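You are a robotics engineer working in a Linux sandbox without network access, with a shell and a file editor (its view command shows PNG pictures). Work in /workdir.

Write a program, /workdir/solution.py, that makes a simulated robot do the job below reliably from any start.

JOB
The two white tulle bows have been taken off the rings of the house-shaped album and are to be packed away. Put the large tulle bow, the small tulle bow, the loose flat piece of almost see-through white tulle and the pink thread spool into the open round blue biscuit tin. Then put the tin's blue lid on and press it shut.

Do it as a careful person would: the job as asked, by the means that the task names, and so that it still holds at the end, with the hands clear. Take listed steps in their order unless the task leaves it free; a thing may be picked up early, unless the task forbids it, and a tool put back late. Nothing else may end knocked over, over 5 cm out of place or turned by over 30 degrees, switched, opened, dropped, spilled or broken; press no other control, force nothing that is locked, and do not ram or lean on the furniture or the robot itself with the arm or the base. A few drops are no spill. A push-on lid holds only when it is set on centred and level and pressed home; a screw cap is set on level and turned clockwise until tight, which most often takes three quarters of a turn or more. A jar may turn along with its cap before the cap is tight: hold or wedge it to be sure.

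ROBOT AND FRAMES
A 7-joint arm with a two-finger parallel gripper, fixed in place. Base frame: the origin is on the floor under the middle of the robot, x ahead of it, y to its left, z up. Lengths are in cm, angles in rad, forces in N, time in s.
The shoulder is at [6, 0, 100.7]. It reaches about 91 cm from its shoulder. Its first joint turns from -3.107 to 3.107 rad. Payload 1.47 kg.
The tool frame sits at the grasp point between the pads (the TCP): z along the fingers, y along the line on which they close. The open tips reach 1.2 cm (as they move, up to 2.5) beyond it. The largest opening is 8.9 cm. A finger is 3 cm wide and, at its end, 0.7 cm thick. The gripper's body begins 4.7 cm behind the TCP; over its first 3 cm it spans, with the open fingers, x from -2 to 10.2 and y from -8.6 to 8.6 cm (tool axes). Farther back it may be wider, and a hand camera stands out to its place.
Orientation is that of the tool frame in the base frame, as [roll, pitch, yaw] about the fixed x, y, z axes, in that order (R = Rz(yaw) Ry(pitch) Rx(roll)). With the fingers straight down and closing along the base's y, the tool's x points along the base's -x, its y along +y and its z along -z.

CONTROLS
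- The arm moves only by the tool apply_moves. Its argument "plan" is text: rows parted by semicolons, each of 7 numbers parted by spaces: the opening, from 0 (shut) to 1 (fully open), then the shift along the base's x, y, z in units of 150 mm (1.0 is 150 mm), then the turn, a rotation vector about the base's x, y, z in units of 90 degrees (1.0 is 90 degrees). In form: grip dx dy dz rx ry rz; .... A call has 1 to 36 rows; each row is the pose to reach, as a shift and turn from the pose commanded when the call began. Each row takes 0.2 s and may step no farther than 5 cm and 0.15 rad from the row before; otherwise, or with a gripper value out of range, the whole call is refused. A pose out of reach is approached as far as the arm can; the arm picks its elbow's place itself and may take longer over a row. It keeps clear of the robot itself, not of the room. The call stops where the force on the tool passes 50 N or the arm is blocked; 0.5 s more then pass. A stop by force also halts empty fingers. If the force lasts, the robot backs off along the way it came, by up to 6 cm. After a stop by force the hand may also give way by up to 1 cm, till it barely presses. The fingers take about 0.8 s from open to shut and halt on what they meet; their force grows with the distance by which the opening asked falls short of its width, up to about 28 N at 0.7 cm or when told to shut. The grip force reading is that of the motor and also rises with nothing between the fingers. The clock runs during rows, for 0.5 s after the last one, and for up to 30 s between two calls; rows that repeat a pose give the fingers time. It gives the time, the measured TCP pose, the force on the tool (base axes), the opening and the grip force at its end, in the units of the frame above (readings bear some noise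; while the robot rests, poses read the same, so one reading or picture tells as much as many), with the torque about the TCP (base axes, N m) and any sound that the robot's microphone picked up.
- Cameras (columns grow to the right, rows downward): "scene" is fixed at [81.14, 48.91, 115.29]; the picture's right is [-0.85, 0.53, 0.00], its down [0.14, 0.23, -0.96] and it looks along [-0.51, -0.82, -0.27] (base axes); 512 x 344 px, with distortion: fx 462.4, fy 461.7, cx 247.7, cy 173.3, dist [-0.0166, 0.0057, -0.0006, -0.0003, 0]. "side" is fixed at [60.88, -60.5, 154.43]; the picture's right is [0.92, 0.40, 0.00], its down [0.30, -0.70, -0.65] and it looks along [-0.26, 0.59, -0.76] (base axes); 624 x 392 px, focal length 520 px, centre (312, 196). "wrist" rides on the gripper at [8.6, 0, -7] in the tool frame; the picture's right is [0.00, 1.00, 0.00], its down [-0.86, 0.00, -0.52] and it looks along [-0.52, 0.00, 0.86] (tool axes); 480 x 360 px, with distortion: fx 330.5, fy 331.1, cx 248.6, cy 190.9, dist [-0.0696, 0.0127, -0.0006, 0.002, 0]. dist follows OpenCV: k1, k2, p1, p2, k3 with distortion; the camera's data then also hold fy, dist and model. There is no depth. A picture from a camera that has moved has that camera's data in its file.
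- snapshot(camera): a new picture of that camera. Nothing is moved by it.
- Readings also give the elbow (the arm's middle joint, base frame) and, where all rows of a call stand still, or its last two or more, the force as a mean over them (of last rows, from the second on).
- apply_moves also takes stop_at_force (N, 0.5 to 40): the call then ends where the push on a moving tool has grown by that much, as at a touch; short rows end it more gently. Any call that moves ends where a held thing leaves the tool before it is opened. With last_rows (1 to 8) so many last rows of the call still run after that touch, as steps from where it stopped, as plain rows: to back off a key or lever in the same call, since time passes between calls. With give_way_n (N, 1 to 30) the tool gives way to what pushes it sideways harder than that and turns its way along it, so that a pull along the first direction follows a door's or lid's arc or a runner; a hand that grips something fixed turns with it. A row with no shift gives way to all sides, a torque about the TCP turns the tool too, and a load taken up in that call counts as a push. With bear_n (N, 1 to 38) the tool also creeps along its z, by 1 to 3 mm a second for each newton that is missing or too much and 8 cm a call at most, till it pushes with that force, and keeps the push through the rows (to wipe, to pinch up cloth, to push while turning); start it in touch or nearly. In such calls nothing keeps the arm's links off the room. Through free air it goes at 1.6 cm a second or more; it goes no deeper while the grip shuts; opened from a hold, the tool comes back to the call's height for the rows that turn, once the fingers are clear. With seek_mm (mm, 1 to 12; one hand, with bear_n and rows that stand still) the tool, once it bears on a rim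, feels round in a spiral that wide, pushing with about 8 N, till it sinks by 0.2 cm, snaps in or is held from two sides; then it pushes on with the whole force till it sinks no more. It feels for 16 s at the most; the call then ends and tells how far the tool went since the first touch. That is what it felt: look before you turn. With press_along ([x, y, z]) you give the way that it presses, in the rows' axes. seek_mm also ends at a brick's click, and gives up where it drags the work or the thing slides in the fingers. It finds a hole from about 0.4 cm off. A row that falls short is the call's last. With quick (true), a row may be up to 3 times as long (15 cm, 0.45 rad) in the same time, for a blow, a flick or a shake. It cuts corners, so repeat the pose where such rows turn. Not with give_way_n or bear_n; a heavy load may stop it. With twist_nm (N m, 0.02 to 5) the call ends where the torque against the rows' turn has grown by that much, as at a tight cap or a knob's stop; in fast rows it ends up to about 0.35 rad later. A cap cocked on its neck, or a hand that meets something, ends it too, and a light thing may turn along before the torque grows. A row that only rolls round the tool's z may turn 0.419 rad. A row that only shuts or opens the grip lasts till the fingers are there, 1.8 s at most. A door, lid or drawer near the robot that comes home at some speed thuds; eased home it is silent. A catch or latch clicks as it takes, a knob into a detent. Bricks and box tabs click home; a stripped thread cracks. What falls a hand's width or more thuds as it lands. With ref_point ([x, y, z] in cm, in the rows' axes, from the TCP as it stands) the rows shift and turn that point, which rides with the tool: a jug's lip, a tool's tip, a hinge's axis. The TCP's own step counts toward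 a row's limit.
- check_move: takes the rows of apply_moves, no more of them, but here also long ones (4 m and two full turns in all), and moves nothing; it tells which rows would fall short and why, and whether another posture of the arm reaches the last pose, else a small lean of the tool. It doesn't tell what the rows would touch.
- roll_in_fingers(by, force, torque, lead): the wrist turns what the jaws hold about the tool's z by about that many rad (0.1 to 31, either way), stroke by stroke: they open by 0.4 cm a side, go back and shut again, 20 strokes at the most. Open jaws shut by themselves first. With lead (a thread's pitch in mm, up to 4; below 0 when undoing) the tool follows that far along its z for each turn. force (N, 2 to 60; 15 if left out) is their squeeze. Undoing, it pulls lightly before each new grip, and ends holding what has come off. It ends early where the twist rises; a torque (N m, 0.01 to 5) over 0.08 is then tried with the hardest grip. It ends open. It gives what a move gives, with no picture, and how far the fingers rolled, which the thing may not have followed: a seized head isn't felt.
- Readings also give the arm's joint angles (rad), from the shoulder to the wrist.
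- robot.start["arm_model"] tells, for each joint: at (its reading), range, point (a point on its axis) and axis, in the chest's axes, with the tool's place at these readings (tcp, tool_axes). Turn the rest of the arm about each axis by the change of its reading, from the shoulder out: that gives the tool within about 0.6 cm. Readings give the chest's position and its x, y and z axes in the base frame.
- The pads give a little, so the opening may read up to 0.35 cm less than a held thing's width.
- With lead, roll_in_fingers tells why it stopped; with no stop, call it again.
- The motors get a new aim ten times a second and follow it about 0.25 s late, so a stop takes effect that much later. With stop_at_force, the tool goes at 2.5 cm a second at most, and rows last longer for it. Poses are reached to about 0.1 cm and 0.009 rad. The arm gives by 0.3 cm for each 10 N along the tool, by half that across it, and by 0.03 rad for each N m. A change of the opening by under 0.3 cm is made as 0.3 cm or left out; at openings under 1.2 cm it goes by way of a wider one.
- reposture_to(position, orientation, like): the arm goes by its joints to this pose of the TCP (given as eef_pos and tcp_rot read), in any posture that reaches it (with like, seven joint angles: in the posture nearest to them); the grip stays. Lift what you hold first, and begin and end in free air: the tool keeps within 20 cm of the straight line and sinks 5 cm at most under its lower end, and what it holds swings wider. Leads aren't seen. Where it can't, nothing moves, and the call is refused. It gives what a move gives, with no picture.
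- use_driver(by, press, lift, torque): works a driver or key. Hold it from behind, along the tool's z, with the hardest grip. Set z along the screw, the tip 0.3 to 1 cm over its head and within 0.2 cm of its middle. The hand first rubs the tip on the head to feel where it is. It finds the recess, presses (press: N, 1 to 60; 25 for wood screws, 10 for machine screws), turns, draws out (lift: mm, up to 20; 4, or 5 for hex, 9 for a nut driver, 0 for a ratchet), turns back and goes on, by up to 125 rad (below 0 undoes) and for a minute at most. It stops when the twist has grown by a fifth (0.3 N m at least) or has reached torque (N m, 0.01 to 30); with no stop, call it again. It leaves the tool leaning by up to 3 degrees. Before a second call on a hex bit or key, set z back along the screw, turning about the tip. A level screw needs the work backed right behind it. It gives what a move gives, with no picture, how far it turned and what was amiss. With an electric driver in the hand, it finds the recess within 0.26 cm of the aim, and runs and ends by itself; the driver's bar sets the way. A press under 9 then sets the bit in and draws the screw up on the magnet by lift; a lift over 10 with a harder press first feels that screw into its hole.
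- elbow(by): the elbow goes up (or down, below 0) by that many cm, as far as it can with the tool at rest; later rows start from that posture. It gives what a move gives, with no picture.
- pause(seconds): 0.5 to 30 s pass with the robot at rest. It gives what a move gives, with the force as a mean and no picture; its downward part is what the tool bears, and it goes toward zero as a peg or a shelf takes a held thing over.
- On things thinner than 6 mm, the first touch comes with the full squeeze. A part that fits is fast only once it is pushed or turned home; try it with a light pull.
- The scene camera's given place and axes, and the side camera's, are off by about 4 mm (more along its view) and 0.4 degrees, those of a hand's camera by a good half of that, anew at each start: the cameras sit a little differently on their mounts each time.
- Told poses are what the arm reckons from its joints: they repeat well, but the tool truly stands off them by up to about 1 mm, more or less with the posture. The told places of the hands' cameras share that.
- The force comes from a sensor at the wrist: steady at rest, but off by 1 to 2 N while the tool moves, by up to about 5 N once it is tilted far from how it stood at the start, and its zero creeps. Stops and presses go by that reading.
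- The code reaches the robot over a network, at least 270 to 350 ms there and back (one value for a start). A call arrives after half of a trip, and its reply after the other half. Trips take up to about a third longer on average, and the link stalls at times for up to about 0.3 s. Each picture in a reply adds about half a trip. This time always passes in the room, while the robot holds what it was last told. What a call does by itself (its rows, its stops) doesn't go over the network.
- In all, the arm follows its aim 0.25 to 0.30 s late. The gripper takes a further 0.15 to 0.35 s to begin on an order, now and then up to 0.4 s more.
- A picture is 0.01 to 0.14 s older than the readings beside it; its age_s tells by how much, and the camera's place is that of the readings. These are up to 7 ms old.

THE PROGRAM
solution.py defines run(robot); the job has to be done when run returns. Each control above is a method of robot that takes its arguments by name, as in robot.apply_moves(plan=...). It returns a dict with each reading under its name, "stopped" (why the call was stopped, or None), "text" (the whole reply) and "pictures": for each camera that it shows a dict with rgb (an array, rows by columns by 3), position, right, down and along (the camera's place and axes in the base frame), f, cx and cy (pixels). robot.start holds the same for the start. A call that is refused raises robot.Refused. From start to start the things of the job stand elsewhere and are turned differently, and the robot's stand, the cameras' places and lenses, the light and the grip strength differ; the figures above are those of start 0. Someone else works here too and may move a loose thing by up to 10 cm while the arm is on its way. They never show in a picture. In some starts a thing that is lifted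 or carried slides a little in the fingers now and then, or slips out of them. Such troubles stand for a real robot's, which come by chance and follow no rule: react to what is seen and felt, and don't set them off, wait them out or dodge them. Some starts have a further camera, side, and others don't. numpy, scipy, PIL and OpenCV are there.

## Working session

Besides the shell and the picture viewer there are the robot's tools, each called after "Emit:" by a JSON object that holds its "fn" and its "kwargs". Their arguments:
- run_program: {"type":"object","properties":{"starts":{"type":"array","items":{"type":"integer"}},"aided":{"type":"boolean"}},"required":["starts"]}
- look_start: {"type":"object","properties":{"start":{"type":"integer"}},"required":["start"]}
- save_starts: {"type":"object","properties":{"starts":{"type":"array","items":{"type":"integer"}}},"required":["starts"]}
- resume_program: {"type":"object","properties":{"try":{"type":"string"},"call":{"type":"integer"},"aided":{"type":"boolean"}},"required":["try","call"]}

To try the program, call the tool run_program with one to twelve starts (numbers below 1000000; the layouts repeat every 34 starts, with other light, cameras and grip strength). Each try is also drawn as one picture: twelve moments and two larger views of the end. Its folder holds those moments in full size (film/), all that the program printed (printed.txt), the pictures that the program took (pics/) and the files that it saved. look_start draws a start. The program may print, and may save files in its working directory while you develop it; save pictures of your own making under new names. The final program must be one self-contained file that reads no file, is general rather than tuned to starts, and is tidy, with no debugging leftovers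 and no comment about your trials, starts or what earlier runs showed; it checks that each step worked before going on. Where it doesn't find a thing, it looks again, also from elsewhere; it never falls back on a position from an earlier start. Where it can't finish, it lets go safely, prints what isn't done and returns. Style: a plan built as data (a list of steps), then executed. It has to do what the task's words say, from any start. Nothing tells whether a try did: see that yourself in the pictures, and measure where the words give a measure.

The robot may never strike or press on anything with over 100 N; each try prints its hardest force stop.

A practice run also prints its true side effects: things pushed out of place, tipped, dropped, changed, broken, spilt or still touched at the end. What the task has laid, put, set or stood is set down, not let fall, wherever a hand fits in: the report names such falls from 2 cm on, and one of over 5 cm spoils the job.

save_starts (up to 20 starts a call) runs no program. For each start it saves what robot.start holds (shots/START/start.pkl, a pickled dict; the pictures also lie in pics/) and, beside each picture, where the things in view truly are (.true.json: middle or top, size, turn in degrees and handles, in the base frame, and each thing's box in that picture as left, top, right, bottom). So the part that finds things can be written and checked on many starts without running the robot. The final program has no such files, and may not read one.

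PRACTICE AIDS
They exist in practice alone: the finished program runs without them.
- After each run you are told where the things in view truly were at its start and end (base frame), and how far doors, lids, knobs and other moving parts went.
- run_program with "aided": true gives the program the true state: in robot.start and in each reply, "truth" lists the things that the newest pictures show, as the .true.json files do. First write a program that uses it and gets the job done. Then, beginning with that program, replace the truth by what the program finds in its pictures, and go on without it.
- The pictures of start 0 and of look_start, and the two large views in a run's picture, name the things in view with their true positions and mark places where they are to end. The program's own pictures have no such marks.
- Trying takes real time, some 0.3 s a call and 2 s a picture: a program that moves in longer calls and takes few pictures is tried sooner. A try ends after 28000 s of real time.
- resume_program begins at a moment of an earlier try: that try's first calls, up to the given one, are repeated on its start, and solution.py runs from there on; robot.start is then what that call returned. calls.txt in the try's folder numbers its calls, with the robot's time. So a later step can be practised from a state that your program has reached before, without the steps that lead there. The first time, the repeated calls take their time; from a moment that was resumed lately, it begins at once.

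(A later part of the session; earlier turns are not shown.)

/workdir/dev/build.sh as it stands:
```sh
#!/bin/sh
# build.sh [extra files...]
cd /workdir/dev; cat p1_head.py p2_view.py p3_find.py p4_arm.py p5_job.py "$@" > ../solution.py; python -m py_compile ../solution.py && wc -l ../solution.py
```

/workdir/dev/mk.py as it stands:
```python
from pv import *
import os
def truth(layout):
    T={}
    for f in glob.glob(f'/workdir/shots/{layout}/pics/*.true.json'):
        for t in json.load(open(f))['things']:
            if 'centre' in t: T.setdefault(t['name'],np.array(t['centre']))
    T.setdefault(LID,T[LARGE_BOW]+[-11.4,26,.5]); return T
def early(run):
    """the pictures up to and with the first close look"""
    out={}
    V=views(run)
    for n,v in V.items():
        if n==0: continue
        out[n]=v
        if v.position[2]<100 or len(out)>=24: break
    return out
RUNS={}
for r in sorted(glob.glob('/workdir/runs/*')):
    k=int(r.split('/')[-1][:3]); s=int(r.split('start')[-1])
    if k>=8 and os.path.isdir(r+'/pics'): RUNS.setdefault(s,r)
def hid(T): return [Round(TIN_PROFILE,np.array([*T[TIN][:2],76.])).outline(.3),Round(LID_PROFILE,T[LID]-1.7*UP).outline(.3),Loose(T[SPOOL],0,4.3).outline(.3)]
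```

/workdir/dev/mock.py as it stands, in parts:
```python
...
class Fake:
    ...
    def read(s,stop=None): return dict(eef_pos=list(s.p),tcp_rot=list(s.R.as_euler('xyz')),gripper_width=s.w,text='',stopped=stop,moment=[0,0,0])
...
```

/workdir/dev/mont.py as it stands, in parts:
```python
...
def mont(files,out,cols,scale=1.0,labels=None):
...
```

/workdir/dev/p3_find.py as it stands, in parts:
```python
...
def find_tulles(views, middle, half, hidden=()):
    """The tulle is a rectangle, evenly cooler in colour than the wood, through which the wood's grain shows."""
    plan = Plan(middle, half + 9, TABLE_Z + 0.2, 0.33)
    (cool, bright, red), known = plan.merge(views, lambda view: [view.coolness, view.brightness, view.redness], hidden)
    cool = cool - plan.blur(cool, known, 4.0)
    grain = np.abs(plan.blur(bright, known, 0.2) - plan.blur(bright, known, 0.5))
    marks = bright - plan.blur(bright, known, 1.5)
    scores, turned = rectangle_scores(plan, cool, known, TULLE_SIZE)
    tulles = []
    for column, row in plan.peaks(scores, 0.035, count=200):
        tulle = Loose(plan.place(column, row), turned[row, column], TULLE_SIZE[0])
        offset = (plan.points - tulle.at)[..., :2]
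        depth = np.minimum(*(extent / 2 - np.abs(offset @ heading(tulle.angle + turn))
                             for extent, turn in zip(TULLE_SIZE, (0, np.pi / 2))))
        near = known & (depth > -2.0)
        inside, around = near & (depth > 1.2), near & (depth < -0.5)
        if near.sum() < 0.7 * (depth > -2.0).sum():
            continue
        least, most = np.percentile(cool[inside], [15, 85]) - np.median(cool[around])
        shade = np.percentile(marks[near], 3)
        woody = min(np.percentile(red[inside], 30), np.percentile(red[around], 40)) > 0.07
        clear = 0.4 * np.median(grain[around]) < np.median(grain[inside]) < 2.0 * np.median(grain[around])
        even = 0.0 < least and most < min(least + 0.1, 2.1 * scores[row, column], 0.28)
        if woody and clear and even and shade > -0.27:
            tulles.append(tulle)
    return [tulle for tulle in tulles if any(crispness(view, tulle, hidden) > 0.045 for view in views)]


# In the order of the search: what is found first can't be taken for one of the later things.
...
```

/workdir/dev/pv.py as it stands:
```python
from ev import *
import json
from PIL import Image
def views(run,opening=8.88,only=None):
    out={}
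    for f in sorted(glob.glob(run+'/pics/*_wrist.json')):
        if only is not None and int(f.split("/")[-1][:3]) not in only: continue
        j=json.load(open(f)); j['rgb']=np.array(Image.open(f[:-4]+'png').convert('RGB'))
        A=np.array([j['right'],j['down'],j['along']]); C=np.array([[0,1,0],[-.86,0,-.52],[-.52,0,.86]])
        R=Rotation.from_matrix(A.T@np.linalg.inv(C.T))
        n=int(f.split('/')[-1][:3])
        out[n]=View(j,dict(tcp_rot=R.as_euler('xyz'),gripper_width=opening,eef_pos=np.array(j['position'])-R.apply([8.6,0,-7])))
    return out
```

```bash
cd /workdir/dev; python3 - <<'EOF'
s=open('p3_find.py').read()
old='''        shade = np.percentile(marks[near], 3)
        woody = min(np.percentile(red[inside], 30), np.percentile(red[around], 40)) > 0.07
        clear = 0.4 * np.median(grain[around]) < np.median(grain[inside]) < 2.0 * np.median(grain[around])
        even = 0.0 < least and most < min(least + 0.1, 2.1 * scores[row, column], 0.28)
        if woody and clear and even and shade > -0.27:
'''
new='''        even = 0.0 < least and most < min(least + 0.1, 2.1 * scores[row, column], 0.28)
        unmarked = np.percentile(marks[inside], 3) > -0.17 and np.percentile(marks[near], 3) > -0.27
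        woody = min(np.percentile(red[inside], 30), np.percentile(red[around], 40)) > 0.07
        clear = np.median(grain[inside]) > 0.4 * np.median(grain[around])
        if even and unmarked and woody and clear:
'''
assert s.count(old)==1
open('p3_find.py','w').write(s.replace(old,new))
EOF
time python3 t34.py 1 1; ./build.sh; cd ..; diff dev/sol_v4.py solution.py; python3 -m py_compile solution.py; md5sum solution.py; cp solution.py dev/sol_v5.py; grep -nE 'truth|open\(|pickle|imwrite' solution.py
```

```text
74 sets
(33, 1.0, ['small tulle bow rank 2'])
(102, 1.0, ['large tulle bow missing', 'small tulle bow unconfirmed'])
(204, 1.0, ['tulle piece rank 1'])
(115, 1.0, ['large tulle bow rank 2'])
(400, 1.0, [])
(403, 1.0, ['large tulle bow rank 2', 'small tulle bow rank 3'])
1122 ../solution.py
525c525
<     """The tulle is a rectangle, a little cooler in colour than the wood, through which the wood's grain shows."""
---
>     """The tulle is a rectangle, evenly cooler in colour than the wood, through which the wood's grain shows."""
543,544c543,545
<         shade = np.percentile(marks[near], 3)
<         woody = min(np.percentile(red[inside], 30), np.percentile(red[around], 40)) > 0.05
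---
>         even = 0.0 < least and most < min(least + 0.1, 2.1 * scores[row, column], 0.28)
>         unmarked = np.percentile(marks[inside], 3) > -0.17 and np.percentile(marks[near], 3) > -0.27
>         woody = min(np.percentile(red[inside], 30), np.percentile(red[around], 40)) > 0.07
546c547
<         if woody and clear and 0.0 < least and most < 0.16 and shade > -0.25:
---
>         if even and unmarked and woody and clear:
86682fff2a2ca09b79b4274585b81c72  solution.py
real	3m17.916s
user	6m24.390s
sys	0m4.485s
```

Emit:
{"fn": "run_program", "kwargs": {"starts": [400,512,513,514,515,516,517,518,519,520,521,522]}}

```text
start 400: the program ran to its end; ended at 291 s after 154 calls; force stops 0; side effects: none; picture: runs/025_start400/film.png
truly, at the start (base frame, cm): tulle piece middle [40.4, -0.3, 76.3], its own corners [[35.8, 5.1, 76.0], [36.6, -5.6, 76.0], [44.8, -5.6, 76.0], [44.0, 5.1, 76.0]], 100% lying open; biscuit tin middle [25.2, 6.9, 78.5], turned 22.0 degrees; thread spool middle [31.7, 51.1, 78.1], turned -153.0 degrees; large tulle bow middle [51.4, 12.0, 77.2], its own corners [[53.1, 6.4, 77.7], [49.1, 12.9, 76.4], [54.1, 15.5, 77.3], [52.6, 17.7, 78.1]], 49% lying open; small tulle bow middle [56.0, 28.8, 76.7], its own corners [[57.9, 30.8, 79.1], [58.2, 28.7, 78.8], [57.6, 26.4, 78.4], [57.3, 32.0, 78.7]], 35% lying open; lid middle [40.0, 38.0, 77.7], turned -90.0 degrees
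truly, at the end (base frame, cm): tulle piece middle [27.4, 7.3, 78.2], its own corners [[26.2, 12.7, 79.1], [23.0, 8.9, 76.4], [25.5, 1.3, 77.8], [32.0, 7.4, 81.4]], 75% lying open; biscuit tin middle [25.2, 6.9, 78.5], turned 22.0 degrees; thread spool middle [24.0, 10.0, 78.6], turned 161.0 degrees; large tulle bow middle [24.8, 2.7, 77.4], its own corners [[21.4, 4.0, 80.5], [25.8, 4.5, 76.9], [25.4, 1.4, 80.5], [28.1, 3.0, 80.3]], 39% lying open; small tulle bow middle [27.5, 11.6, 78.0], its own corners [[29.3, 8.6, 78.0], [28.8, 8.8, 77.1], [27.6, 8.6, 76.9], [29.0, 9.9, 81.1]], 29% lying open; lid middle [25.2, 6.9, 81.3], turned -121.0 degrees; large tulle bow knot middle [60.3, -18.0, 95.4], turned to 0.0 degrees (shut 0.0, open 188.0)
truly, parts that move: large tulle bow knot turns from 0 (shut) to 188 (open) degrees: 0 at the start, 0 to 0 on the way, 0 at the end; album cover turns from 0 (shut) to 255 (open) degrees: 24.8 at the start, 24.8 to 24.8 on the way, 24.8 at the end; small tulle bow knot turns from 0 (shut) to 188 (open) degrees: 0 at the start, 0 to 0 on the way, 0 at the end; striped album page turns from 0 (shut) to 255 (open) degrees: 9.2 at the start, 9.2 to 9.2 on the way, 9.2 at the end; flowered album page turns from 0 (shut) to 255 (open) degrees: 9.6 at the start, 9.6 to 9.6 on the way, 9.6 at the end; dotted album page turns from 0 (shut) to 255 (open) degrees: 2.8 at the start, 2.8 to 2.8 on the way, 2.8 at the end; glue gun switch turns from -12 (shut) to 12 (open) degrees: -12 at the start, -12 to -12 on the way, -12 at the end
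Setback (put the lid on): stopped in row 5: the held thing left the tool; the commanded pose is now the measured one
Done: both bows, the tulle and the spool are in the tin, and its lid is pressed shut.

start 512: the program ran to its end; ended at 257 s after 135 calls; force stops 0; side effects: none; picture: runs/025_start512/film.png
truly, at the start (base frame, cm): tulle piece middle [40.4, -0.3, 76.3], its own corners [[35.8, 5.1, 76.0], [36.6, -5.6, 76.0], [44.8, -5.6, 76.0], [44.0, 5.1, 76.0]], 100% lying open; biscuit tin middle [37.9, 14.2, 78.5], turned -170.0 degrees; thread spool middle [19.6, 40.3, 78.1], turned 71.0 degrees; large tulle bow middle [51.4, 12.0, 77.2], its own corners [[53.1, 6.4, 77.7], [49.1, 12.9, 76.4], [54.1, 15.5, 77.3], [52.6, 17.7, 78.1]], 49% lying open; small tulle bow middle [56.0, 28.8, 76.7], its own corners [[57.9, 30.8, 79.1], [58.2, 28.7, 78.8], [57.6, 26.4, 78.4], [57.3, 32.0, 78.7]], 35% lying open; lid middle [40.0, 38.0, 77.7], turned -90.0 degrees; card tag middle [71.2, 10.5, 76.1], turned -87.0 degrees; card tag middle [70.8, 18.0, 76.1], turned -92.0 degrees; album cover middle [57.9, -22.0, 86.0], turned to 24.8 degrees (shut 0.0, open 255.0); desk lamp head middle [82.8, 20.7, 114.1], turned to 0.0 degrees (shut 0.0, open 50.0); card tag middle [71.3, 25.6, 76.1], turned -86.0 degrees; striped album page middle [61.0, -22.0, 84.7], turned to 9.2 degrees (shut 0.0, open 255.0); flowered album page middle [61.5, -22.5, 85.0], turned to 9.6 degrees (shut 0.0, open 255.0); dotted album page middle [63.3, -22.7, 85.0], turned to 2.8 degrees (shut 0.0, open 255.0)
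truly, at the end (base frame, cm): tulle piece middle [37.5, 13.5, 77.8], its own corners [[34.6, 19.2, 76.4], [33.4, 9.8, 77.8], [41.0, 8.7, 79.4], [40.9, 17.3, 79.8]], 79% lying open; biscuit tin middle [38.0, 14.2, 78.5], turned -170.0 degrees; thread spool middle [36.8, 17.2, 78.6], turned 22.0 degrees; large tulle bow middle [42.9, 14.6, 78.6], its own corners [[39.4, 11.5, 77.7], [43.7, 15.7, 76.6], [41.1, 17.5, 80.1], [39.4, 17.8, 79.4]], 28% lying open; small tulle bow middle [39.3, 15.5, 76.9], its own corners [[39.3, 12.8, 77.4], [38.5, 13.2, 76.8], [36.5, 13.3, 76.6], [42.2, 14.6, 79.0]], 27% lying open; lid middle [38.0, 14.2, 81.3], turned -115.0 degrees; card tag middle [70.8, 18.0, 76.1], turned -92.0 degrees; card tag middle [71.2, 10.5, 76.1], turned -87.0 degrees; card tag middle [71.3, 25.6, 76.1], turned -86.0 degrees; card tag middle [61.6, -17.6, 82.5], turned -100.0 degrees; album cover middle [57.9, -22.0, 86.0], turned to 24.8 degrees (shut 0.0, open 255.0)
truly, parts that move: album cover turns from 0 (shut) to 255 (open) degrees: 24.8 at the start, 24.8 to 24.8 on the way, 24.8 at the end; desk lamp head turns from 0 (shut) to 50 (open) degrees: 0 at the start, 0 to 0 on the way, 0 at the end; striped album page turns from 0 (shut) to 255 (open) degrees: 9.2 at the start, 9.2 to 9.2 on the way, 9.2 at the end; flowered album page turns from 0 (shut) to 255 (open) degrees: 9.6 at the start, 9.6 to 9.6 on the way, 9.6 at the end; dotted album page turns from 0 (shut) to 255 (open) degrees: 2.8 at the start, 2.8 to 2.8 on the way, 2.8 at the end; large tulle bow knot turns from 0 (shut) to 188 (open) degrees: 0 at the start, 0 to 0 on the way, 0 at the end; punch lever turns from 0 (shut) to 32 (open) degrees: -0 at the start, -0 to -0 on the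 way, -0 at the end
Done: both bows, the tulle and the spool are in the tin, and its lid is pressed shut.

start 513: the program ran to its end; ended at 251 s after 135 calls; force stops 0; side effects: none; picture: runs/025_start513/film.png
truly, at the start (base frame, cm): tulle piece middle [45.4, -0.3, 76.3], its own corners [[40.8, 5.1, 76.0], [41.6, -5.6, 76.0], [49.8, -5.6, 76.0], [49.0, 5.1, 76.0]], 100% lying open; biscuit tin middle [31.7, 18.4, 78.5], turned 34.0 degrees; thread spool middle [30.7, 38.7, 78.1], turned 62.0 degrees; large tulle bow middle [56.4, 12.0, 77.2], its own corners [[58.1, 6.4, 77.7], [54.1, 12.9, 76.4], [59.1, 15.5, 77.3], [57.6, 17.7, 78.1]], 49% lying open; small tulle bow middle [61.0, 28.8, 76.7], its own corners [[62.9, 30.7, 79.1], [63.2, 28.7, 78.8], [62.6, 26.4, 78.4], [62.3, 32.0, 78.7]], 35% lying open; large tulle bow knot middle [65.3, -18.0, 95.4], turned to 0.0 degrees (shut 0.0, open 188.0); small tulle bow knot middle [63.8, -26.6, 95.4], turned to 0.0 degrees (shut 0.0, open 188.0); album cover middle [62.9, -22.0, 86.0], turned to 24.8 degrees (shut 0.0, open 255.0)
truly, at the end (base frame, cm): tulle piece middle [31.4, 17.5, 78.6], its own corners [[29.8, 23.7, 77.0], [26.5, 15.0, 80.4], [33.9, 12.4, 81.1], [36.1, 20.0, 80.1]], 85% lying open; biscuit tin middle [31.7, 18.5, 78.5], turned 34.0 degrees; thread spool middle [29.5, 21.4, 78.7], turned 39.0 degrees; large tulle bow middle [33.1, 15.0, 77.2], its own corners [[28.4, 13.7, 79.7], [34.4, 16.9, 77.0], [36.3, 14.6, 79.3], [36.5, 15.6, 80.7]], 39% lying open; small tulle bow middle [30.0, 19.3, 76.8], its own corners [[33.5, 17.6, 77.0], [30.4, 16.1, 77.0], [27.6, 16.4, 77.2], [33.9, 18.9, 78.5]], 42% lying open; lid middle [31.7, 18.5, 81.3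], turned -100.0 degrees
truly, parts that move: large tulle bow knot turns from 0 (shut) to 188 (open) degrees: 0 at the start, 0 to 0 on the way, 0 at the end; small tulle bow knot turns from 0 (shut) to 188 (open) degrees: 0 at the start, 0 to 0 on the way, 0 at the end; album cover turns from 0 (shut) to 255 (open) degrees: 24.8 at the start, 24.8 to 24.8 on the way, 24.8 at the end; striped album page turns from 0 (shut) to 255 (open) degrees: 9.2 at the start, 9.2 to 9.2 on the way, 9.2 at the end; flowered album page turns from 0 (shut) to 255 (open) degrees: 9.6 at the start, 9.6 to 9.6 on the way, 9.6 at the end; dotted album page turns from 0 (shut) to 255 (open) degrees: 2.8 at the start, 2.8 to 2.8 on the way, 2.8 at the end; desk lamp head turns from 0 (shut) to 50 (open) degrees: 0 at the start, 0 to 0 on the way, 0 at the end
Done: both bows, the tulle and the spool are in the tin, and its lid is pressed shut.

start 514: the program ran to its end; ended at 251 s after 136 calls; force stops 0; side effects: none; picture: runs/025_start514/film.png
truly, at the start (base frame, cm): tulle piece middle [40.4, -5.3, 76.3], its own corners [[35.8, 0.1, 76.0], [36.6, -10.6, 76.0], [44.8, -10.6, 76.0], [44.0, 0.1, 76.0]], 100% lying open; biscuit tin middle [26.9, 9.6, 78.5], turned -112.0 degrees; thread spool middle [35.0, 45.2, 78.1], turned 76.0 degrees; large tulle bow middle [51.4, 7.0, 77.2], its own corners [[53.1, 1.4, 77.7], [49.1, 7.9, 76.4], [54.1, 10.5, 77.3], [52.6, 12.7, 78.1]], 49% lying open; small tulle bow middle [56.0, 23.8, 76.7], its own corners [[57.9, 25.8, 79.1], [58.2, 23.7, 78.8], [57.6, 21.4, 78.4], [57.3, 27.0, 78.7]], 35% lying open; large tulle bow knot middle [60.3, -23.0, 95.4], turned to 0.0 degrees (shut 0.0, open 188.0);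 small tulle bow knot middle [58.8, -31.6, 95.4], turned to 0.0 degrees (shut 0.0, open 188.0); album cover middle [57.9, -27.0, 86.0], turned to 24.8 degrees (shut 0.0, open 255.0); striped album page middle [61.0, -27.0, 84.7], turned to 9.2 degrees (shut 0.0, open 255.0); card tag middle [61.6, -22.6, 82.5], turned -100.0 degrees; flowered album page middle [61.5, -27.5, 85.0], turned to 9.6 degrees (shut 0.0, open 255.0); dotted album page middle [63.3, -27.7, 85.0], turned to 2.8 degrees (shut 0.0, open 255.0); mini album middle [63.1, -27.8, 86.6], turned -90.0 degrees
truly, at the end (base frame, cm): tulle piece middle [26.8, 10.8, 78.2], its own corners [[26.4, 16.1, 78.4], [22.1, 10.3, 80.6], [28.3, 5.7, 81.0], [31.7, 11.9, 79.4]], 77% lying open; biscuit tin middle [26.9, 9.6, 78.5], turned -112.0 degrees; thread spool middle [25.5, 12.8, 78.6], turned 41.0 degrees; large tulle bow middle [29.5, 7.2, 77.1], its own corners [[25.5, 4.0, 79.7], [28.3, 8.7, 76.5], [32.7, 9.5, 78.0], [32.7, 11.0, 78.9]], 44% lying open; small tulle bow middle [22.6, 7.3, 77.2], its own corners [[24.2, 8.6, 79.1], [23.5, 7.4, 79.9], [24.7, 6.5, 78.9], [24.2, 8.8, 79.1]], 26% lying open; lid middle [26.9, 9.6, 81.2], turned -111.0 degrees
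truly, parts that move: large tulle bow knot turns from 0 (shut) to 188 (open) degrees: 0 at the start, 0 to 0 on the way, 0 at the end; small tulle bow knot turns from 0 (shut) to 188 (open) degrees: 0 at the start, 0 to 0 on the way, 0 at the end; album cover turns from 0 (shut) to 255 (open) degrees: 24.8 at the start, 24.8 to 24.8 on the way, 24.8 at the end; striped album page turns from 0 (shut) to 255 (open) degrees: 9.2 at the start, 9.2 to 9.2 on the way, 9.2 at the end; flowered album page turns from 0 (shut) to 255 (open) degrees: 9.6 at the start, 9.6 to 9.6 on the way, 9.6 at the end; dotted album page turns from 0 (shut) to 255 (open) degrees: 2.8 at the start, 2.8 to 2.8 on the way, 2.8 at the end; desk lamp head turns from 0 (shut) to 50 (open) degrees: 0 at the start, 0 to 0 on the way, 0 at the end; glue gun switch turns from -12 (shut) to 12 (open) degrees: -12 at the start, -12 to -12 on the way, -12 at the end
Done: both bows, the tulle and the spool are in the tin, and its lid is pressed shut.

start 515: the program ran to its end; ended at 309 s after 167 calls; force stops 0; side effects: none; picture: runs/025_start515/film.png
truly, at the start (base frame, cm): tulle piece middle [45.4, -0.3, 76.3], its own corners [[40.8, 5.1, 76.0], [41.6, -5.6, 76.0], [49.8, -5.6, 76.0], [49.0, 5.1, 76.0]], 100% lying open; biscuit tin middle [30.4, 14.2, 78.5], turned 19.0 degrees; thread spool middle [30.1, 34.3, 78.1], turned -73.0 degrees; large tulle bow middle [56.4, 12.0, 77.2], its own corners [[58.1, 6.4, 77.7], [54.1, 12.9, 76.4], [59.1, 15.5, 77.3], [57.6, 17.7, 78.1]], 49% lying open; small tulle bow middle [61.0, 28.8, 76.7], its own corners [[62.9, 30.7, 79.1], [63.2, 28.7, 78.8], [62.6, 26.4, 78.4], [62.3, 32.0, 78.7]], 35% lying open; large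 tulle bow knot middle [65.3, -18.0, 95.4], turned to 0.0 degrees (shut 0.0, open 188.0); album cover middle [62.9, -22.0, 86.0], turned to 24.8 degrees (shut 0.0, open 255.0); striped album page middle [66.0, -22.0, 84.7], turned to 9.2 degrees (shut 0.0, open 255.0); card tag middle [66.6, -17.6, 82.5], turned -100.0 degrees; flowered album page middle [66.5, -22.5, 85.0], turned to 9.6 degrees (shut 0.0, open 255.0); dotted album page middle [68.3, -22.7, 85.0], turned to 2.8 degrees (shut 0.0, open 255.0); mini album middle [68.1, -22.8, 86.6], turned -90.0 degrees; pink photo flap middle [65.6, -26.6, 82.9], turned to -0.0 degrees (shut 0.0, open 165.0)
truly, at the end (base frame, cm): tulle piece middle [30.1, 14.0, 77.6], its own corners [[29.2, 20.5, 77.9], [24.5, 12.9, 79.0], [30.8, 7.8, 79.4], [35.1, 15.3, 79.6]], 94% lying open; biscuit tin middle [30.4, 14.3, 78.5], turned 19.0 degrees; thread spool middle [28.5, 17.1, 78.6], turned -99.0 degrees; large tulle bow middle [33.2, 12.1, 77.1], its own corners [[29.4, 9.0, 79.2], [34.1, 14.3, 76.4], [36.3, 12.3, 79.4], [35.8, 13.6, 81.0]], 42% lying open; small tulle bow middle [32.8, 18.4, 77.5], its own corners [[34.0, 15.4, 77.2], [30.4, 17.1, 76.4], [31.4, 16.4, 76.4], [35.3, 15.9, 78.6]], 24% lying open; lid middle [30.4, 14.3, 81.2], turned -105.0 degrees
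truly, parts that move: large tulle bow knot turns from 0 (shut) to 188 (open) degrees: 0 at the start, 0 to 0 on the way, 0 at the end; album cover turns from 0 (shut) to 255 (open) degrees: 24.8 at the start, 24.8 to 24.8 on the way, 24.8 at the end; striped album page turns from 0 (shut) to 255 (open) degrees: 9.2 at the start, 9.2 to 9.2 on the way, 9.2 at the end; flowered album page turns from 0 (shut) to 255 (open) degrees: 9.6 at the start, 9.6 to 9.6 on the way, 9.6 at the end; dotted album page turns from 0 (shut) to 255 (open) degrees: 2.8 at the start, 2.8 to 2.8 on the way, 2.8 at the end; pink photo flap turns from 0 (shut) to 165 (open) degrees: -0 at the start, -0 to -0 on the way, -0 at the end; small tulle bow knot turns from 0 (shut) to 188 (open) degrees: 0 at the start, 0 to 0 on the way, 0 at the end; desk lamp head turns from 0 (shut) to 50 (open) degrees: 0 at the start, 0 to 0 on the way, 0 at the end
Done: both bows, the tulle and the spool are in the tin, and its lid is pressed shut.

start 516: the program ran to its end; ended at 259 s after 137 calls; force stops 0; side effects: none; picture: runs/025_start516/film.png
truly, at the start (base frame, cm): tulle piece middle [40.4, -0.3, 76.3], its own corners [[35.8, 5.1, 76.0], [36.6, -5.6, 76.0], [44.8, -5.6, 76.0], [44.0, 5.1, 76.0]], 100% lying open; biscuit tin middle [25.4, 16.3, 78.5], turned -147.0 degrees; thread spool middle [24.7, 50.3, 78.1], turned -125.0 degrees; large tulle bow middle [51.4, 12.0, 77.2], its own corners [[53.1, 6.4, 77.7], [49.1, 12.9, 76.4], [54.1, 15.5, 77.3], [52.6, 17.7, 78.1]], 49% lying open; small tulle bow middle [56.0, 28.8, 76.7], its own corners [[57.9, 30.8, 79.1], [58.2, 28.7, 78.8], [57.6, 26.4, 78.4], [57.3, 32.0, 78.7]], 35% lying open; large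 tulle bow knot middle [60.3, -18.0, 95.4], turned to 0.0 degrees (shut 0.0, open 188.0); small tulle bow knot middle [58.8, -26.6, 95.4], turned to 0.0 degrees (shut 0.0, open 188.0); album cover middle [57.9, -22.0, 86.0], turned to 24.8 degrees (shut 0.0, open 255.0); striped album page middle [61.0, -22.0, 84.7], turned to 9.2 degrees (shut 0.0, open 255.0); flowered album page middle [61.5, -22.5, 85.0], turned to 9.6 degrees (shut 0.0, open 255.0); dotted album page middle [63.3, -22.7, 85.0], turned to 2.8 degrees (shut 0.0, open 255.0); mini album middle [63.1, -22.8, 86.6], turned -90.0 degrees; craft mat top [65.0, -22.5, 76.1], turned -90.0 degrees; card tag middle [71.2, 10.5, 76.1], turned -87.0 degrees
truly, at the end (base frame, cm): tulle piece middle [25.7, 16.7, 77.9], its own corners [[24.0, 22.1, 79.3], [20.1, 14.3, 77.4], [27.4, 10.9, 79.2], [30.6, 18.4, 80.1]], 88% lying open; biscuit tin middle [25.4, 16.3, 78.5], turned -147.0 degrees; thread spool middle [23.2, 18.9, 78.6], turned -156.0 degrees; large tulle bow middle [26.9, 14.2, 77.0], its own corners [[24.9, 10.4, 80.3], [27.4, 16.3, 76.4], [29.7, 16.9, 78.2], [29.3, 18.2, 79.0]], 44% lying open; small tulle bow middle [26.7, 21.1, 77.5], its own corners [[25.6, 18.4, 76.5], [25.0, 19.0, 76.5], [24.4, 19.4, 76.4], [29.3, 18.8, 79.2]], 26% lying open; lid middle [25.4, 16.3, 81.3], turned -99.0 degrees
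truly, parts that move: large tulle bow knot turns from 0 (shut) to 188 (open) degrees: 0 at the start, 0 to 0 on the way, 0 at the end; small tulle bow knot turns from 0 (shut) to 188 (open) degrees: 0 at the start, 0 to 0 on the way, 0 at the end; album cover turns from 0 (shut) to 255 (open) degrees: 24.8 at the start, 24.8 to 24.8 on the way, 24.8 at the end; striped album page turns from 0 (shut) to 255 (open) degrees: 9.2 at the start, 9.2 to 9.2 on the way, 9.2 at the end; flowered album page turns from 0 (shut) to 255 (open) degrees: 9.6 at the start, 9.6 to 9.6 on the way, 9.6 at the end; dotted album page turns from 0 (shut) to 255 (open) degrees: 2.8 at the start, 2.8 to 2.8 on the way, 2.8 at the end; desk lamp head turns from 0 (shut) to 50 (open) degrees: 0 at the start, 0 to 0 on the way, 0 at the end; punch lever turns from 0 (shut) to 32 (open) degrees: -0 at the start, -0 to -0 on the way, -0 at the end
Done: both bows, the tulle and the spool are in the tin, and its lid is pressed shut.

start 517: the program ran to its end; ended at 260 s after 145 calls; force stops 0; side effects: none; picture: runs/025_start517/film.png
truly, at the start (base frame, cm): tulle piece middle [45.4, 4.7, 76.3], its own corners [[40.8, 10.1, 76.0], [41.6, -0.6, 76.0], [49.8, -0.6, 76.0], [49.0, 10.1, 76.0]], 100% lying open; biscuit tin middle [37.7, 19.1, 78.5], turned 6.0 degrees; thread spool middle [29.7, 44.0, 78.1], turned 3.0 degrees; large tulle bow middle [56.4, 17.0, 77.2], its own corners [[58.1, 11.4, 77.7], [54.1, 17.9, 76.4], [59.1, 20.5, 77.3], [57.6, 22.7, 78.1]], 49% lying open; small tulle bow middle [61.0, 33.8, 76.7], its own corners [[62.9, 35.7, 79.1], [63.2, 33.7, 78.8], [62.6, 31.4, 78.4], [62.3, 37.0, 78.7]], 35% lying open; lid middle [45.0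, 43.0, 77.7], turned -90.0 degrees; card tag middle [75.8, 23.0, 76.1], turned -92.0 degrees; card tag middle [76.3, 30.6, 76.1], turned -86.0 degrees
truly, at the end (base frame, cm): tulle piece middle [38.3, 19.3, 77.8], its own corners [[37.8, 25.4, 76.4], [33.9, 18.9, 76.4], [41.3, 15.8, 77.9], [42.6, 20.7, 80.7]], 72% lying open; biscuit tin middle [37.7, 19.1, 78.5], turned 6.0 degrees; thread spool middle [36.1, 21.7, 78.6], turned -29.0 degrees; large tulle bow middle [40.1, 16.2, 77.2], its own corners [[37.2, 13.5, 80.0], [41.5, 18.5, 76.4], [41.3, 14.1, 79.8], [42.0, 17.0, 81.1]], 39% lying open; small tulle bow middle [39.3, 21.3, 77.2], its own corners [[42.2, 21.3, 79.1], [40.6, 19.3, 78.5], [40.1, 18.4, 77.5], [42.1, 23.2, 79.3]], 32% lying open; lid middle [37.7, 19.1, 81.3], turned -108.0 degrees
truly, parts that move: album cover turns from 0 (shut) to 255 (open) degrees: 24.8 at the start, 24.8 to 24.8 on the way, 24.8 at the end; striped album page turns from 0 (shut) to 255 (open) degrees: 9.2 at the start, 9.2 to 9.2 on the way, 9.2 at the end; flowered album page turns from 0 (shut) to 255 (open) degrees: 9.6 at the start, 9.6 to 9.6 on the way, 9.6 at the end; dotted album page turns from 0 (shut) to 255 (open) degrees: 2.8 at the start, 2.8 to 2.8 on the way, 2.8 at the end; large tulle bow knot turns from 0 (shut) to 188 (open) degrees: 0 at the start, 0 to 0 on the way, 0 at the end; small tulle bow knot turns from 0 (shut) to 188 (open) degrees: 0 at the start, 0 to 0 on the way, 0 at the end; desk lamp head turns from 0 (shut) to 50 (open) degrees: 0 at the start, 0 to 0 on the way, 0 at the end
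Done: both bows, the tulle and the spool are in the tin, and its lid is pressed shut.

start 518: the program ran to its end; ended at 250 s after 137 calls; force stops 0; side effects: none; picture: runs/025_start518/film.png
truly, at the start (base frame, cm): tulle piece middle [40.4, -0.3, 76.3], its own corners [[35.8, 5.1, 76.0], [36.6, -5.6, 76.0], [44.8, -5.6, 76.0], [44.0, 5.1, 76.0]], 100% lying open; biscuit tin middle [33.7, 18.9, 78.5], turned -123.0 degrees; thread spool middle [33.1, 6.3, 78.1], turned 58.0 degrees; large tulle bow middle [51.4, 12.0, 77.2], its own corners [[53.1, 6.4, 77.7], [49.1, 12.9, 76.4], [54.1, 15.5, 77.3], [52.6, 17.7, 78.1]], 49% lying open; small tulle bow middle [56.0, 28.8, 76.7], its own corners [[57.9, 30.8, 79.1], [58.2, 28.7, 78.8], [57.6, 26.4, 78.4], [57.3, 32.0, 78.7]], 35% lying open; lid middle [40.0, 38.0, 77.7], turned -90.0 degrees; card tag middle [70.8, 18.0, 76.1], turned -92.0 degrees; card tag middle [71.3, 25.6, 76.1], turned -86.0 degrees; desk lamp head middle [82.8, 20.7, 114.1], turned to 0.0 degrees (shut 0.0, open 50.0)
truly, at the end (base frame, cm): tulle piece middle [34.1, 19.7, 77.5], its own corners [[34.9, 23.3, 79.9], [29.2, 22.0, 76.4], [31.2, 14.1, 76.9], [39.0, 18.5, 79.6]], 80% lying open; biscuit tin middle [33.7, 18.9, 78.5], turned -123.0 degrees; thread spool middle [31.9, 21.8, 78.6], turned 76.0 degrees; large tulle bow middle [38.2, 17.3, 77.8], its own corners [[33.9, 13.6, 78.8], [38.2, 19.1, 77.0], [39.3, 19.8, 80.3], [37.8, 20.9, 80.4]], 35% lying open; small tulle bow middle [36.4, 22.9, 77.5], its own corners [[35.7, 19.7, 77.6], [35.1, 20.4, 76.6], [34.1, 21.0, 76.5], [38.9, 20.4, 79.2]], 32% lying open; lid middle [33.7, 18.9, 81.2], turned -105.0 degrees
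truly, parts that move: desk lamp head turns from 0 (shut) to 50 (open) degrees: 0 at the start, 0 to 0 on the way, 0 at the end; album cover turns from 0 (shut) to 255 (open) degrees: 24.8 at the start, 24.8 to 24.8 on the way, 24.8 at the end; striped album page turns from 0 (shut) to 255 (open) degrees: 9.2 at the start, 9.2 to 9.2 on the way, 9.2 at the end; flowered album page turns from 0 (shut) to 255 (open) degrees: 9.6 at the start, 9.6 to 9.6 on the way, 9.6 at the end; dotted album page turns from 0 (shut) to 255 (open) degrees: 2.8 at the start, 2.8 to 2.8 on the way, 2.8 at the end; large tulle bow knot turns from 0 (shut) to 188 (open) degrees: 0 at the start, 0 to 0 on the way, 0 at the end
Done: both bows, the tulle and the spool are in the tin, and its lid is pressed shut.

start 519: the program ran to its end; ended at 256 s after 135 calls; force stops 0; side effects: none; picture: runs/025_start519/film.png
truly, at the start (base frame, cm): tulle piece middle [40.4, -5.3, 76.3], its own corners [[35.8, 0.1, 76.0], [36.6, -10.6, 76.0], [44.8, -10.6, 76.0], [44.0, 0.1, 76.0]], 100% lying open; biscuit tin middle [29.1, 10.2, 78.5], turned 42.0 degrees; thread spool middle [21.6, 28.8, 78.1], turned 30.0 degrees; large tulle bow middle [51.4, 7.0, 77.2], its own corners [[53.1, 1.4, 77.7], [49.1, 7.9, 76.4], [54.1, 10.5, 77.3], [52.6, 12.7, 78.1]], 49% lying open; small tulle bow middle [56.0, 23.8, 76.7], its own corners [[57.9, 25.8, 79.1], [58.2, 23.7, 78.8], [57.6, 21.4, 78.4], [57.3, 27.0, 78.7]], 35% lying open; lid middle [40.0, 33.0, 77.7], turned -90.0 degrees; large tulle bow knot middle [60.3, -23.0, 95.4], turned to 0.0 degrees (shut 0.0, open 188.0); card tag middle [70.8, 13.0, 76.1], turned -92.0 degrees; card tag middle [71.2, 5.5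, 76.1], turned -87.0 degrees; card tag middle [71.3, 20.6, 76.1], turned -86.0 degrees
truly, at the end (base frame, cm): tulle piece middle [28.9, 9.9, 78.2], its own corners [[30.1, 16.3, 77.1], [23.7, 10.9, 81.0], [27.9, 3.8, 81.1], [34.9, 9.7, 77.4]], 92% lying open; biscuit tin middle [29.1, 10.2, 78.5], turned 42.0 degrees; thread spool middle [28.4, 13.6, 78.7], turned -11.0 degrees; large tulle bow middle [28.7, 7.1, 76.9], its own corners [[24.8, 6.3, 80.2], [30.7, 8.6, 76.4], [31.7, 5.1, 77.9], [33.0, 5.5, 79.0]], 47% lying open; small tulle bow middle [25.0, 11.7, 77.2], its own corners [[27.8, 10.7, 77.4], [24.8, 10.2, 79.7], [24.7, 9.1, 78.5], [28.4, 12.1, 76.6]], 26% lying open; lid middle [29.1, 10.2, 81.3], turned -112.0 degrees
truly, parts that move: large tulle bow knot turns from 0 (shut) to 188 (open) degrees: 0 at the start, 0 to 0 on the way, 0 at the end; album cover turns from 0 (shut) to 255 (open) degrees: 24.8 at the start, 24.8 to 24.8 on the way, 24.8 at the end; striped album page turns from 0 (shut) to 255 (open) degrees: 9.2 at the start, 9.2 to 9.2 on the way, 9.2 at the end; dotted album page turns from 0 (shut) to 255 (open) degrees: 2.8 at the start, 2.8 to 2.8 on the way, 2.8 at the end; small tulle bow knot turns from 0 (shut) to 188 (open) degrees: 0 at the start, 0 to 0 on the way, 0 at the end; flowered album page turns from 0 (shut) to 255 (open) degrees: 9.6 at the start, 9.6 to 9.6 on the way, 9.6 at the end
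Done: both bows, the tulle and the spool are in the tin, and its lid is pressed shut.

start 520: the program ran to its end; ended at 248 s after 137 calls; force stops 0; side effects: none; picture: runs/025_start520/film.png
truly, at the start (base frame, cm): tulle piece middle [40.4, -0.3, 76.3], its own corners [[35.8, 5.1, 76.0], [36.6, -5.6, 76.0], [44.8, -5.6, 76.0], [44.0, 5.1, 76.0]], 100% lying open; biscuit tin middle [42.5, 16.6, 78.5], turned 15.0 degrees; thread spool middle [21.9, 30.5, 78.1], turned -124.0 degrees; large tulle bow middle [51.4, 12.0, 77.2], its own corners [[53.1, 6.4, 77.7], [49.1, 12.9, 76.4], [54.1, 15.5, 77.3], [52.6, 17.7, 78.1]], 49% lying open; small tulle bow middle [56.0, 28.8, 76.7], its own corners [[57.9, 30.8, 79.1], [58.2, 28.7, 78.8], [57.6, 26.4, 78.4], [57.3, 32.0, 78.7]], 35% lying open; lid middle [40.0, 38.0, 77.7], turned -90.0 degrees
truly, at the end (base frame, cm): tulle piece middle [42.6, 17.2, 78.0], its own corners [[42.4, 23.1, 77.9], [37.1, 17.0, 79.7], [44.0, 12.8, 81.0], [47.3, 17.2, 79.6]], 74% lying open; biscuit tin middle [42.5, 16.6, 78.5], turned 15.0 degrees; thread spool middle [41.3, 19.7, 78.6], turned -164.0 degrees; large tulle bow middle [47.0, 15.4, 77.2], its own corners [[47.4, 13.7, 81.0], [45.3, 16.4, 76.4], [48.1, 18.4, 78.3], [47.2, 19.5, 79.3]], 37% lying open; small tulle bow middle [41.5, 13.8, 77.7], its own corners [[43.4, 11.9, 80.5], [42.7, 11.3, 79.6], [41.7, 10.7, 78.4], [44.8, 15.5, 76.6]], 35% lying open; lid middle [42.5, 16.6, 81.2], turned -114.0 degrees; card tag middle [70.8, 18.0, 76.1], turned -92.0 degrees; card tag middle [71.2, 10.5, 76.1], turned -87.0 degrees; card tag middle [71.3, 25.6, 76.1], turned -86.0 degrees; desk lamp head middle [82.8, 20.7, 114.1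], turned to 0.0 degrees (shut 0.0, open 50.0); card tag middle [61.6, -17.6, 82.5], turned -100.0 degrees; album cover middle [57.9, -22.0, 86.0], turned to 24.8 degrees (shut 0.0, open 255.0)
truly, parts that move: desk lamp head turns from 0 (shut) to 50 (open) degrees: 0 at the start, 0 to 0 on the way, 0 at the end; album cover turns from 0 (shut) to 255 (open) degrees: 24.8 at the start, 24.8 to 24.8 on the way, 24.8 at the end; striped album page turns from 0 (shut) to 255 (open) degrees: 9.2 at the start, 9.2 to 9.2 on the way, 9.2 at the end; flowered album page turns from 0 (shut) to 255 (open) degrees: 9.6 at the start, 9.6 to 9.6 on the way, 9.6 at the end; dotted album page turns from 0 (shut) to 255 (open) degrees: 2.8 at the start, 2.8 to 2.8 on the way, 2.8 at the end; large tulle bow knot turns from 0 (shut) to 188 (open) degrees: 0 at the start, 0 to 0 on the way, 0 at the end; punch lever turns from 0 (shut) to 32 (open) degrees: -0 at the start, -0 to -0 on the way, -0 at the end
Done: both bows, the tulle and the spool are in the tin, and its lid is pressed shut.

start 521: the program ran to its end; ended at 254 s after 135 calls; force stops 0; side effects: none; picture: runs/025_start521/film.png
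truly, at the start (base frame, cm): tulle piece middle [40.4, 4.7, 76.3], its own corners [[35.8, 10.1, 76.0], [36.6, -0.6, 76.0], [44.8, -0.6, 76.0], [44.0, 10.1, 76.0]], 100% lying open; biscuit tin middle [24.8, 23.7, 78.5], turned -122.0 degrees; thread spool middle [28.6, 50.3, 78.1], turned 108.0 degrees; large tulle bow middle [51.4, 17.0, 77.2], its own corners [[53.1, 11.4, 77.7], [49.1, 17.9, 76.4], [54.1, 20.5, 77.3], [52.6, 22.7, 78.1]], 49% lying open; small tulle bow middle [56.0, 33.8, 76.7], its own corners [[57.9, 35.8, 79.1], [58.2, 33.7, 78.8], [57.6, 31.4, 78.4], [57.3, 37.0, 78.7]], 35% lying open; lid middle [40.0, 43.0, 77.7], turned -90.0 degrees
truly, at the end (base frame, cm): tulle piece middle [23.2, 24.1, 77.2], its own corners [[21.6, 29.2, 78.9], [18.4, 23.4, 76.4], [24.8, 18.5, 77.5], [28.1, 25.6, 79.0]], 78% lying open; biscuit tin middle [24.8, 23.7, 78.5], turned -122.0 degrees; thread spool middle [22.1, 25.6, 78.6], turned 94.0 degrees; large tulle bow middle [26.4, 20.8, 77.0], its own corners [[22.3, 18.0, 79.0], [24.8, 22.6, 76.9], [30.2, 21.4, 78.5], [30.0, 22.4, 80.3]], 46% lying open; small tulle bow middle [25.7, 28.2, 77.3], its own corners [[27.0, 25.2, 76.9], [23.3, 26.9, 76.5], [24.3, 26.1, 76.5], [27.7, 25.9, 79.6]], 23% lying open; lid middle [24.8, 23.7, 81.3], turned -91.0 degrees
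truly, parts that move: album cover turns from 0 (shut) to 255 (open) degrees: 24.8 at the start, 24.8 to 24.8 on the way, 24.8 at the end; striped album page turns from 0 (shut) to 255 (open) degrees: 9.2 at the start, 9.2 to 9.2 on the way, 9.2 at the end; flowered album page turns from 0 (shut) to 255 (open) degrees: 9.6 at the start, 9.6 to 9.6 on the way, 9.6 at the end; dotted album page turns from 0 (shut) to 255 (open) degrees: 2.8 at the start, 2.8 to 2.8 on the way, 2.8 at the end; small tulle bow knot turns from 0 (shut) to 188 (open) degrees: 0 at the start, 0 to 0 on the way, 0 at the end; large tulle bow knot turns from 0 (shut) to 188 (open) degrees: 0 at the start, 0 to 0 on the way, 0 at the end; desk lamp head turns from 0 (shut) to 50 (open) degrees: 0 at the start, 0 to 0 on the way, 0 at the end; desk lamp arm turns from 0 (shut) to 55 (open) degrees: -0 at the start, -0 to -0 on the way, -0 at the end
Done: both bows, the tulle and the spool are in the tin, and its lid is pressed shut.

start 522: the program ran to its end; ended at 275 s after 137 calls; force stops 0; side effects: none; picture: runs/025_start522/film.png
truly, at the start (base frame, cm): tulle piece middle [40.4, -0.3, 76.3], its own corners [[35.8, 5.1, 76.0], [36.6, -5.6, 76.0], [44.8, -5.6, 76.0], [44.0, 5.1, 76.0]], 100% lying open; biscuit tin middle [42.0, 17.8, 78.5], turned -85.0 degrees; thread spool middle [24.3, 11.4, 78.1], turned 93.0 degrees; large tulle bow middle [51.4, 12.0, 77.2], its own corners [[53.1, 6.4, 77.7], [49.1, 12.9, 76.4], [54.1, 15.5, 77.3], [52.6, 17.7, 78.1]], 49% lying open; small tulle bow middle [56.0, 28.8, 76.7], its own corners [[57.9, 30.8, 79.1], [58.2, 28.7, 78.8], [57.6, 26.4, 78.4], [57.3, 32.0, 78.7]], 35% lying open; large tulle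 bow knot middle [60.3, -18.0, 95.4], turned to 0.0 degrees (shut 0.0, open 188.0); small tulle bow knot middle [58.8, -26.6, 95.4], turned to 0.0 degrees (shut 0.0, open 188.0); album cover middle [57.9, -22.0, 86.0], turned to 24.8 degrees (shut 0.0, open 255.0); card tag middle [61.6, -17.6, 82.5], turned -100.0 degrees; striped album page middle [61.0, -22.0, 84.7], turned to 9.2 degrees (shut 0.0, open 255.0); flowered album page middle [61.5, -22.5, 85.0], turned to 9.6 degrees (shut 0.0, open 255.0)
truly, at the end (base frame, cm): tulle piece middle [42.0, 18.2, 78.2], its own corners [[41.4, 24.2, 77.7], [36.3, 17.6, 79.7], [42.5, 12.7, 81.1], [47.3, 18.8, 79.2]], 84% lying open; biscuit tin middle [42.0, 17.8, 78.5], turned -85.0 degrees; thread spool middle [40.6, 20.7, 78.7], turned 87.0 degrees; large tulle bow middle [44.3, 14.8, 77.1], its own corners [[39.5, 14.2, 79.0], [44.0, 16.9, 76.7], [47.1, 14.7, 79.6], [46.7, 15.6, 81.1]], 39% lying open; small tulle bow middle [41.9, 19.9, 76.6], its own corners [[41.6, 16.6, 76.6], [40.8, 17.0, 76.6], [40.2, 17.1, 76.4], [45.6, 19.8, 78.4]], 40% lying open; lid middle [42.0, 17.8, 81.3], turned -113.0 degrees; card tag middle [70.8, 18.0, 76.1], turned -92.0 degrees; card tag middle [71.2, 10.5, 76.1], turned -87.0 degrees; card tag middle [71.3, 25.6, 76.1], turned -86.0 degrees; large tulle bow knot middle [60.3, -18.0, 95.4], turned to 0.0 degrees (shut 0.0, open 188.0); card tag middle [61.6, -17.6, 82.5], turned -100.0 degrees
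truly, parts that move: large tulle bow knot turns from 0 (shut) to 188 (open) degrees: 0 at the start, 0 to 0 on the way, 0 at the end; small tulle bow knot turns from 0 (shut) to 188 (open) degrees: 0 at the start, 0 to 0 on the way, 0 at the end; album cover turns from 0 (shut) to 255 (open) degrees: 24.8 at the start, 24.8 to 24.8 on the way, 24.8 at the end; striped album page turns from 0 (shut) to 255 (open) degrees: 9.2 at the start, 9.2 to 9.2 on the way, 9.2 at the end; flowered album page turns from 0 (shut) to 255 (open) degrees: 9.6 at the start, 9.6 to 9.6 on the way, 9.6 at the end; dotted album page turns from 0 (shut) to 255 (open) degrees: 2.8 at the start, 2.8 to 2.8 on the way, 2.8 at the end
Done: both bows, the tulle and the spool are in the tin, and its lid is pressed shut.
```

```bash
cd /workdir/dev; cat > t40.py <<'EOF'
from mk import *
ims=[];L=[]
for s in [400,512,513,514,515,516,517,518,519,520,521,522]:
    f=sorted(glob.glob(f'/workdir/runs/025_start{s}/pics/*_wrist.png'))[-1]
    ims.append(f);L.append(s)
mont(ims,'ends.png',4,0.8,L)
print(ims[0]); print(sorted(os.listdir('/workdir/runs/025_start400/film')))
EOF
python3 t40.py; grep -c . /workdir/runs/025_start400/calls.txt; md5sum /workdir/solution.py /workdir/runs/025_start522/solution.py
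```

```text
/workdir/runs/025_start400/pics/182_wrist.png
['00_0s.png', '01_21s.png', '02_36s.png', '03_59s.png', '04_87s.png', '05_107s.png', '06_125s.png', '07_154s.png', '08_184s.png', '09_220s.png', '10_248s.png', '11_291s.png']
154
86682fff2a2ca09b79b4274585b81c72  /workdir/solution.py
86682fff2a2ca09b79b4274585b81c72  /workdir/runs/025_start522/solution.py
```

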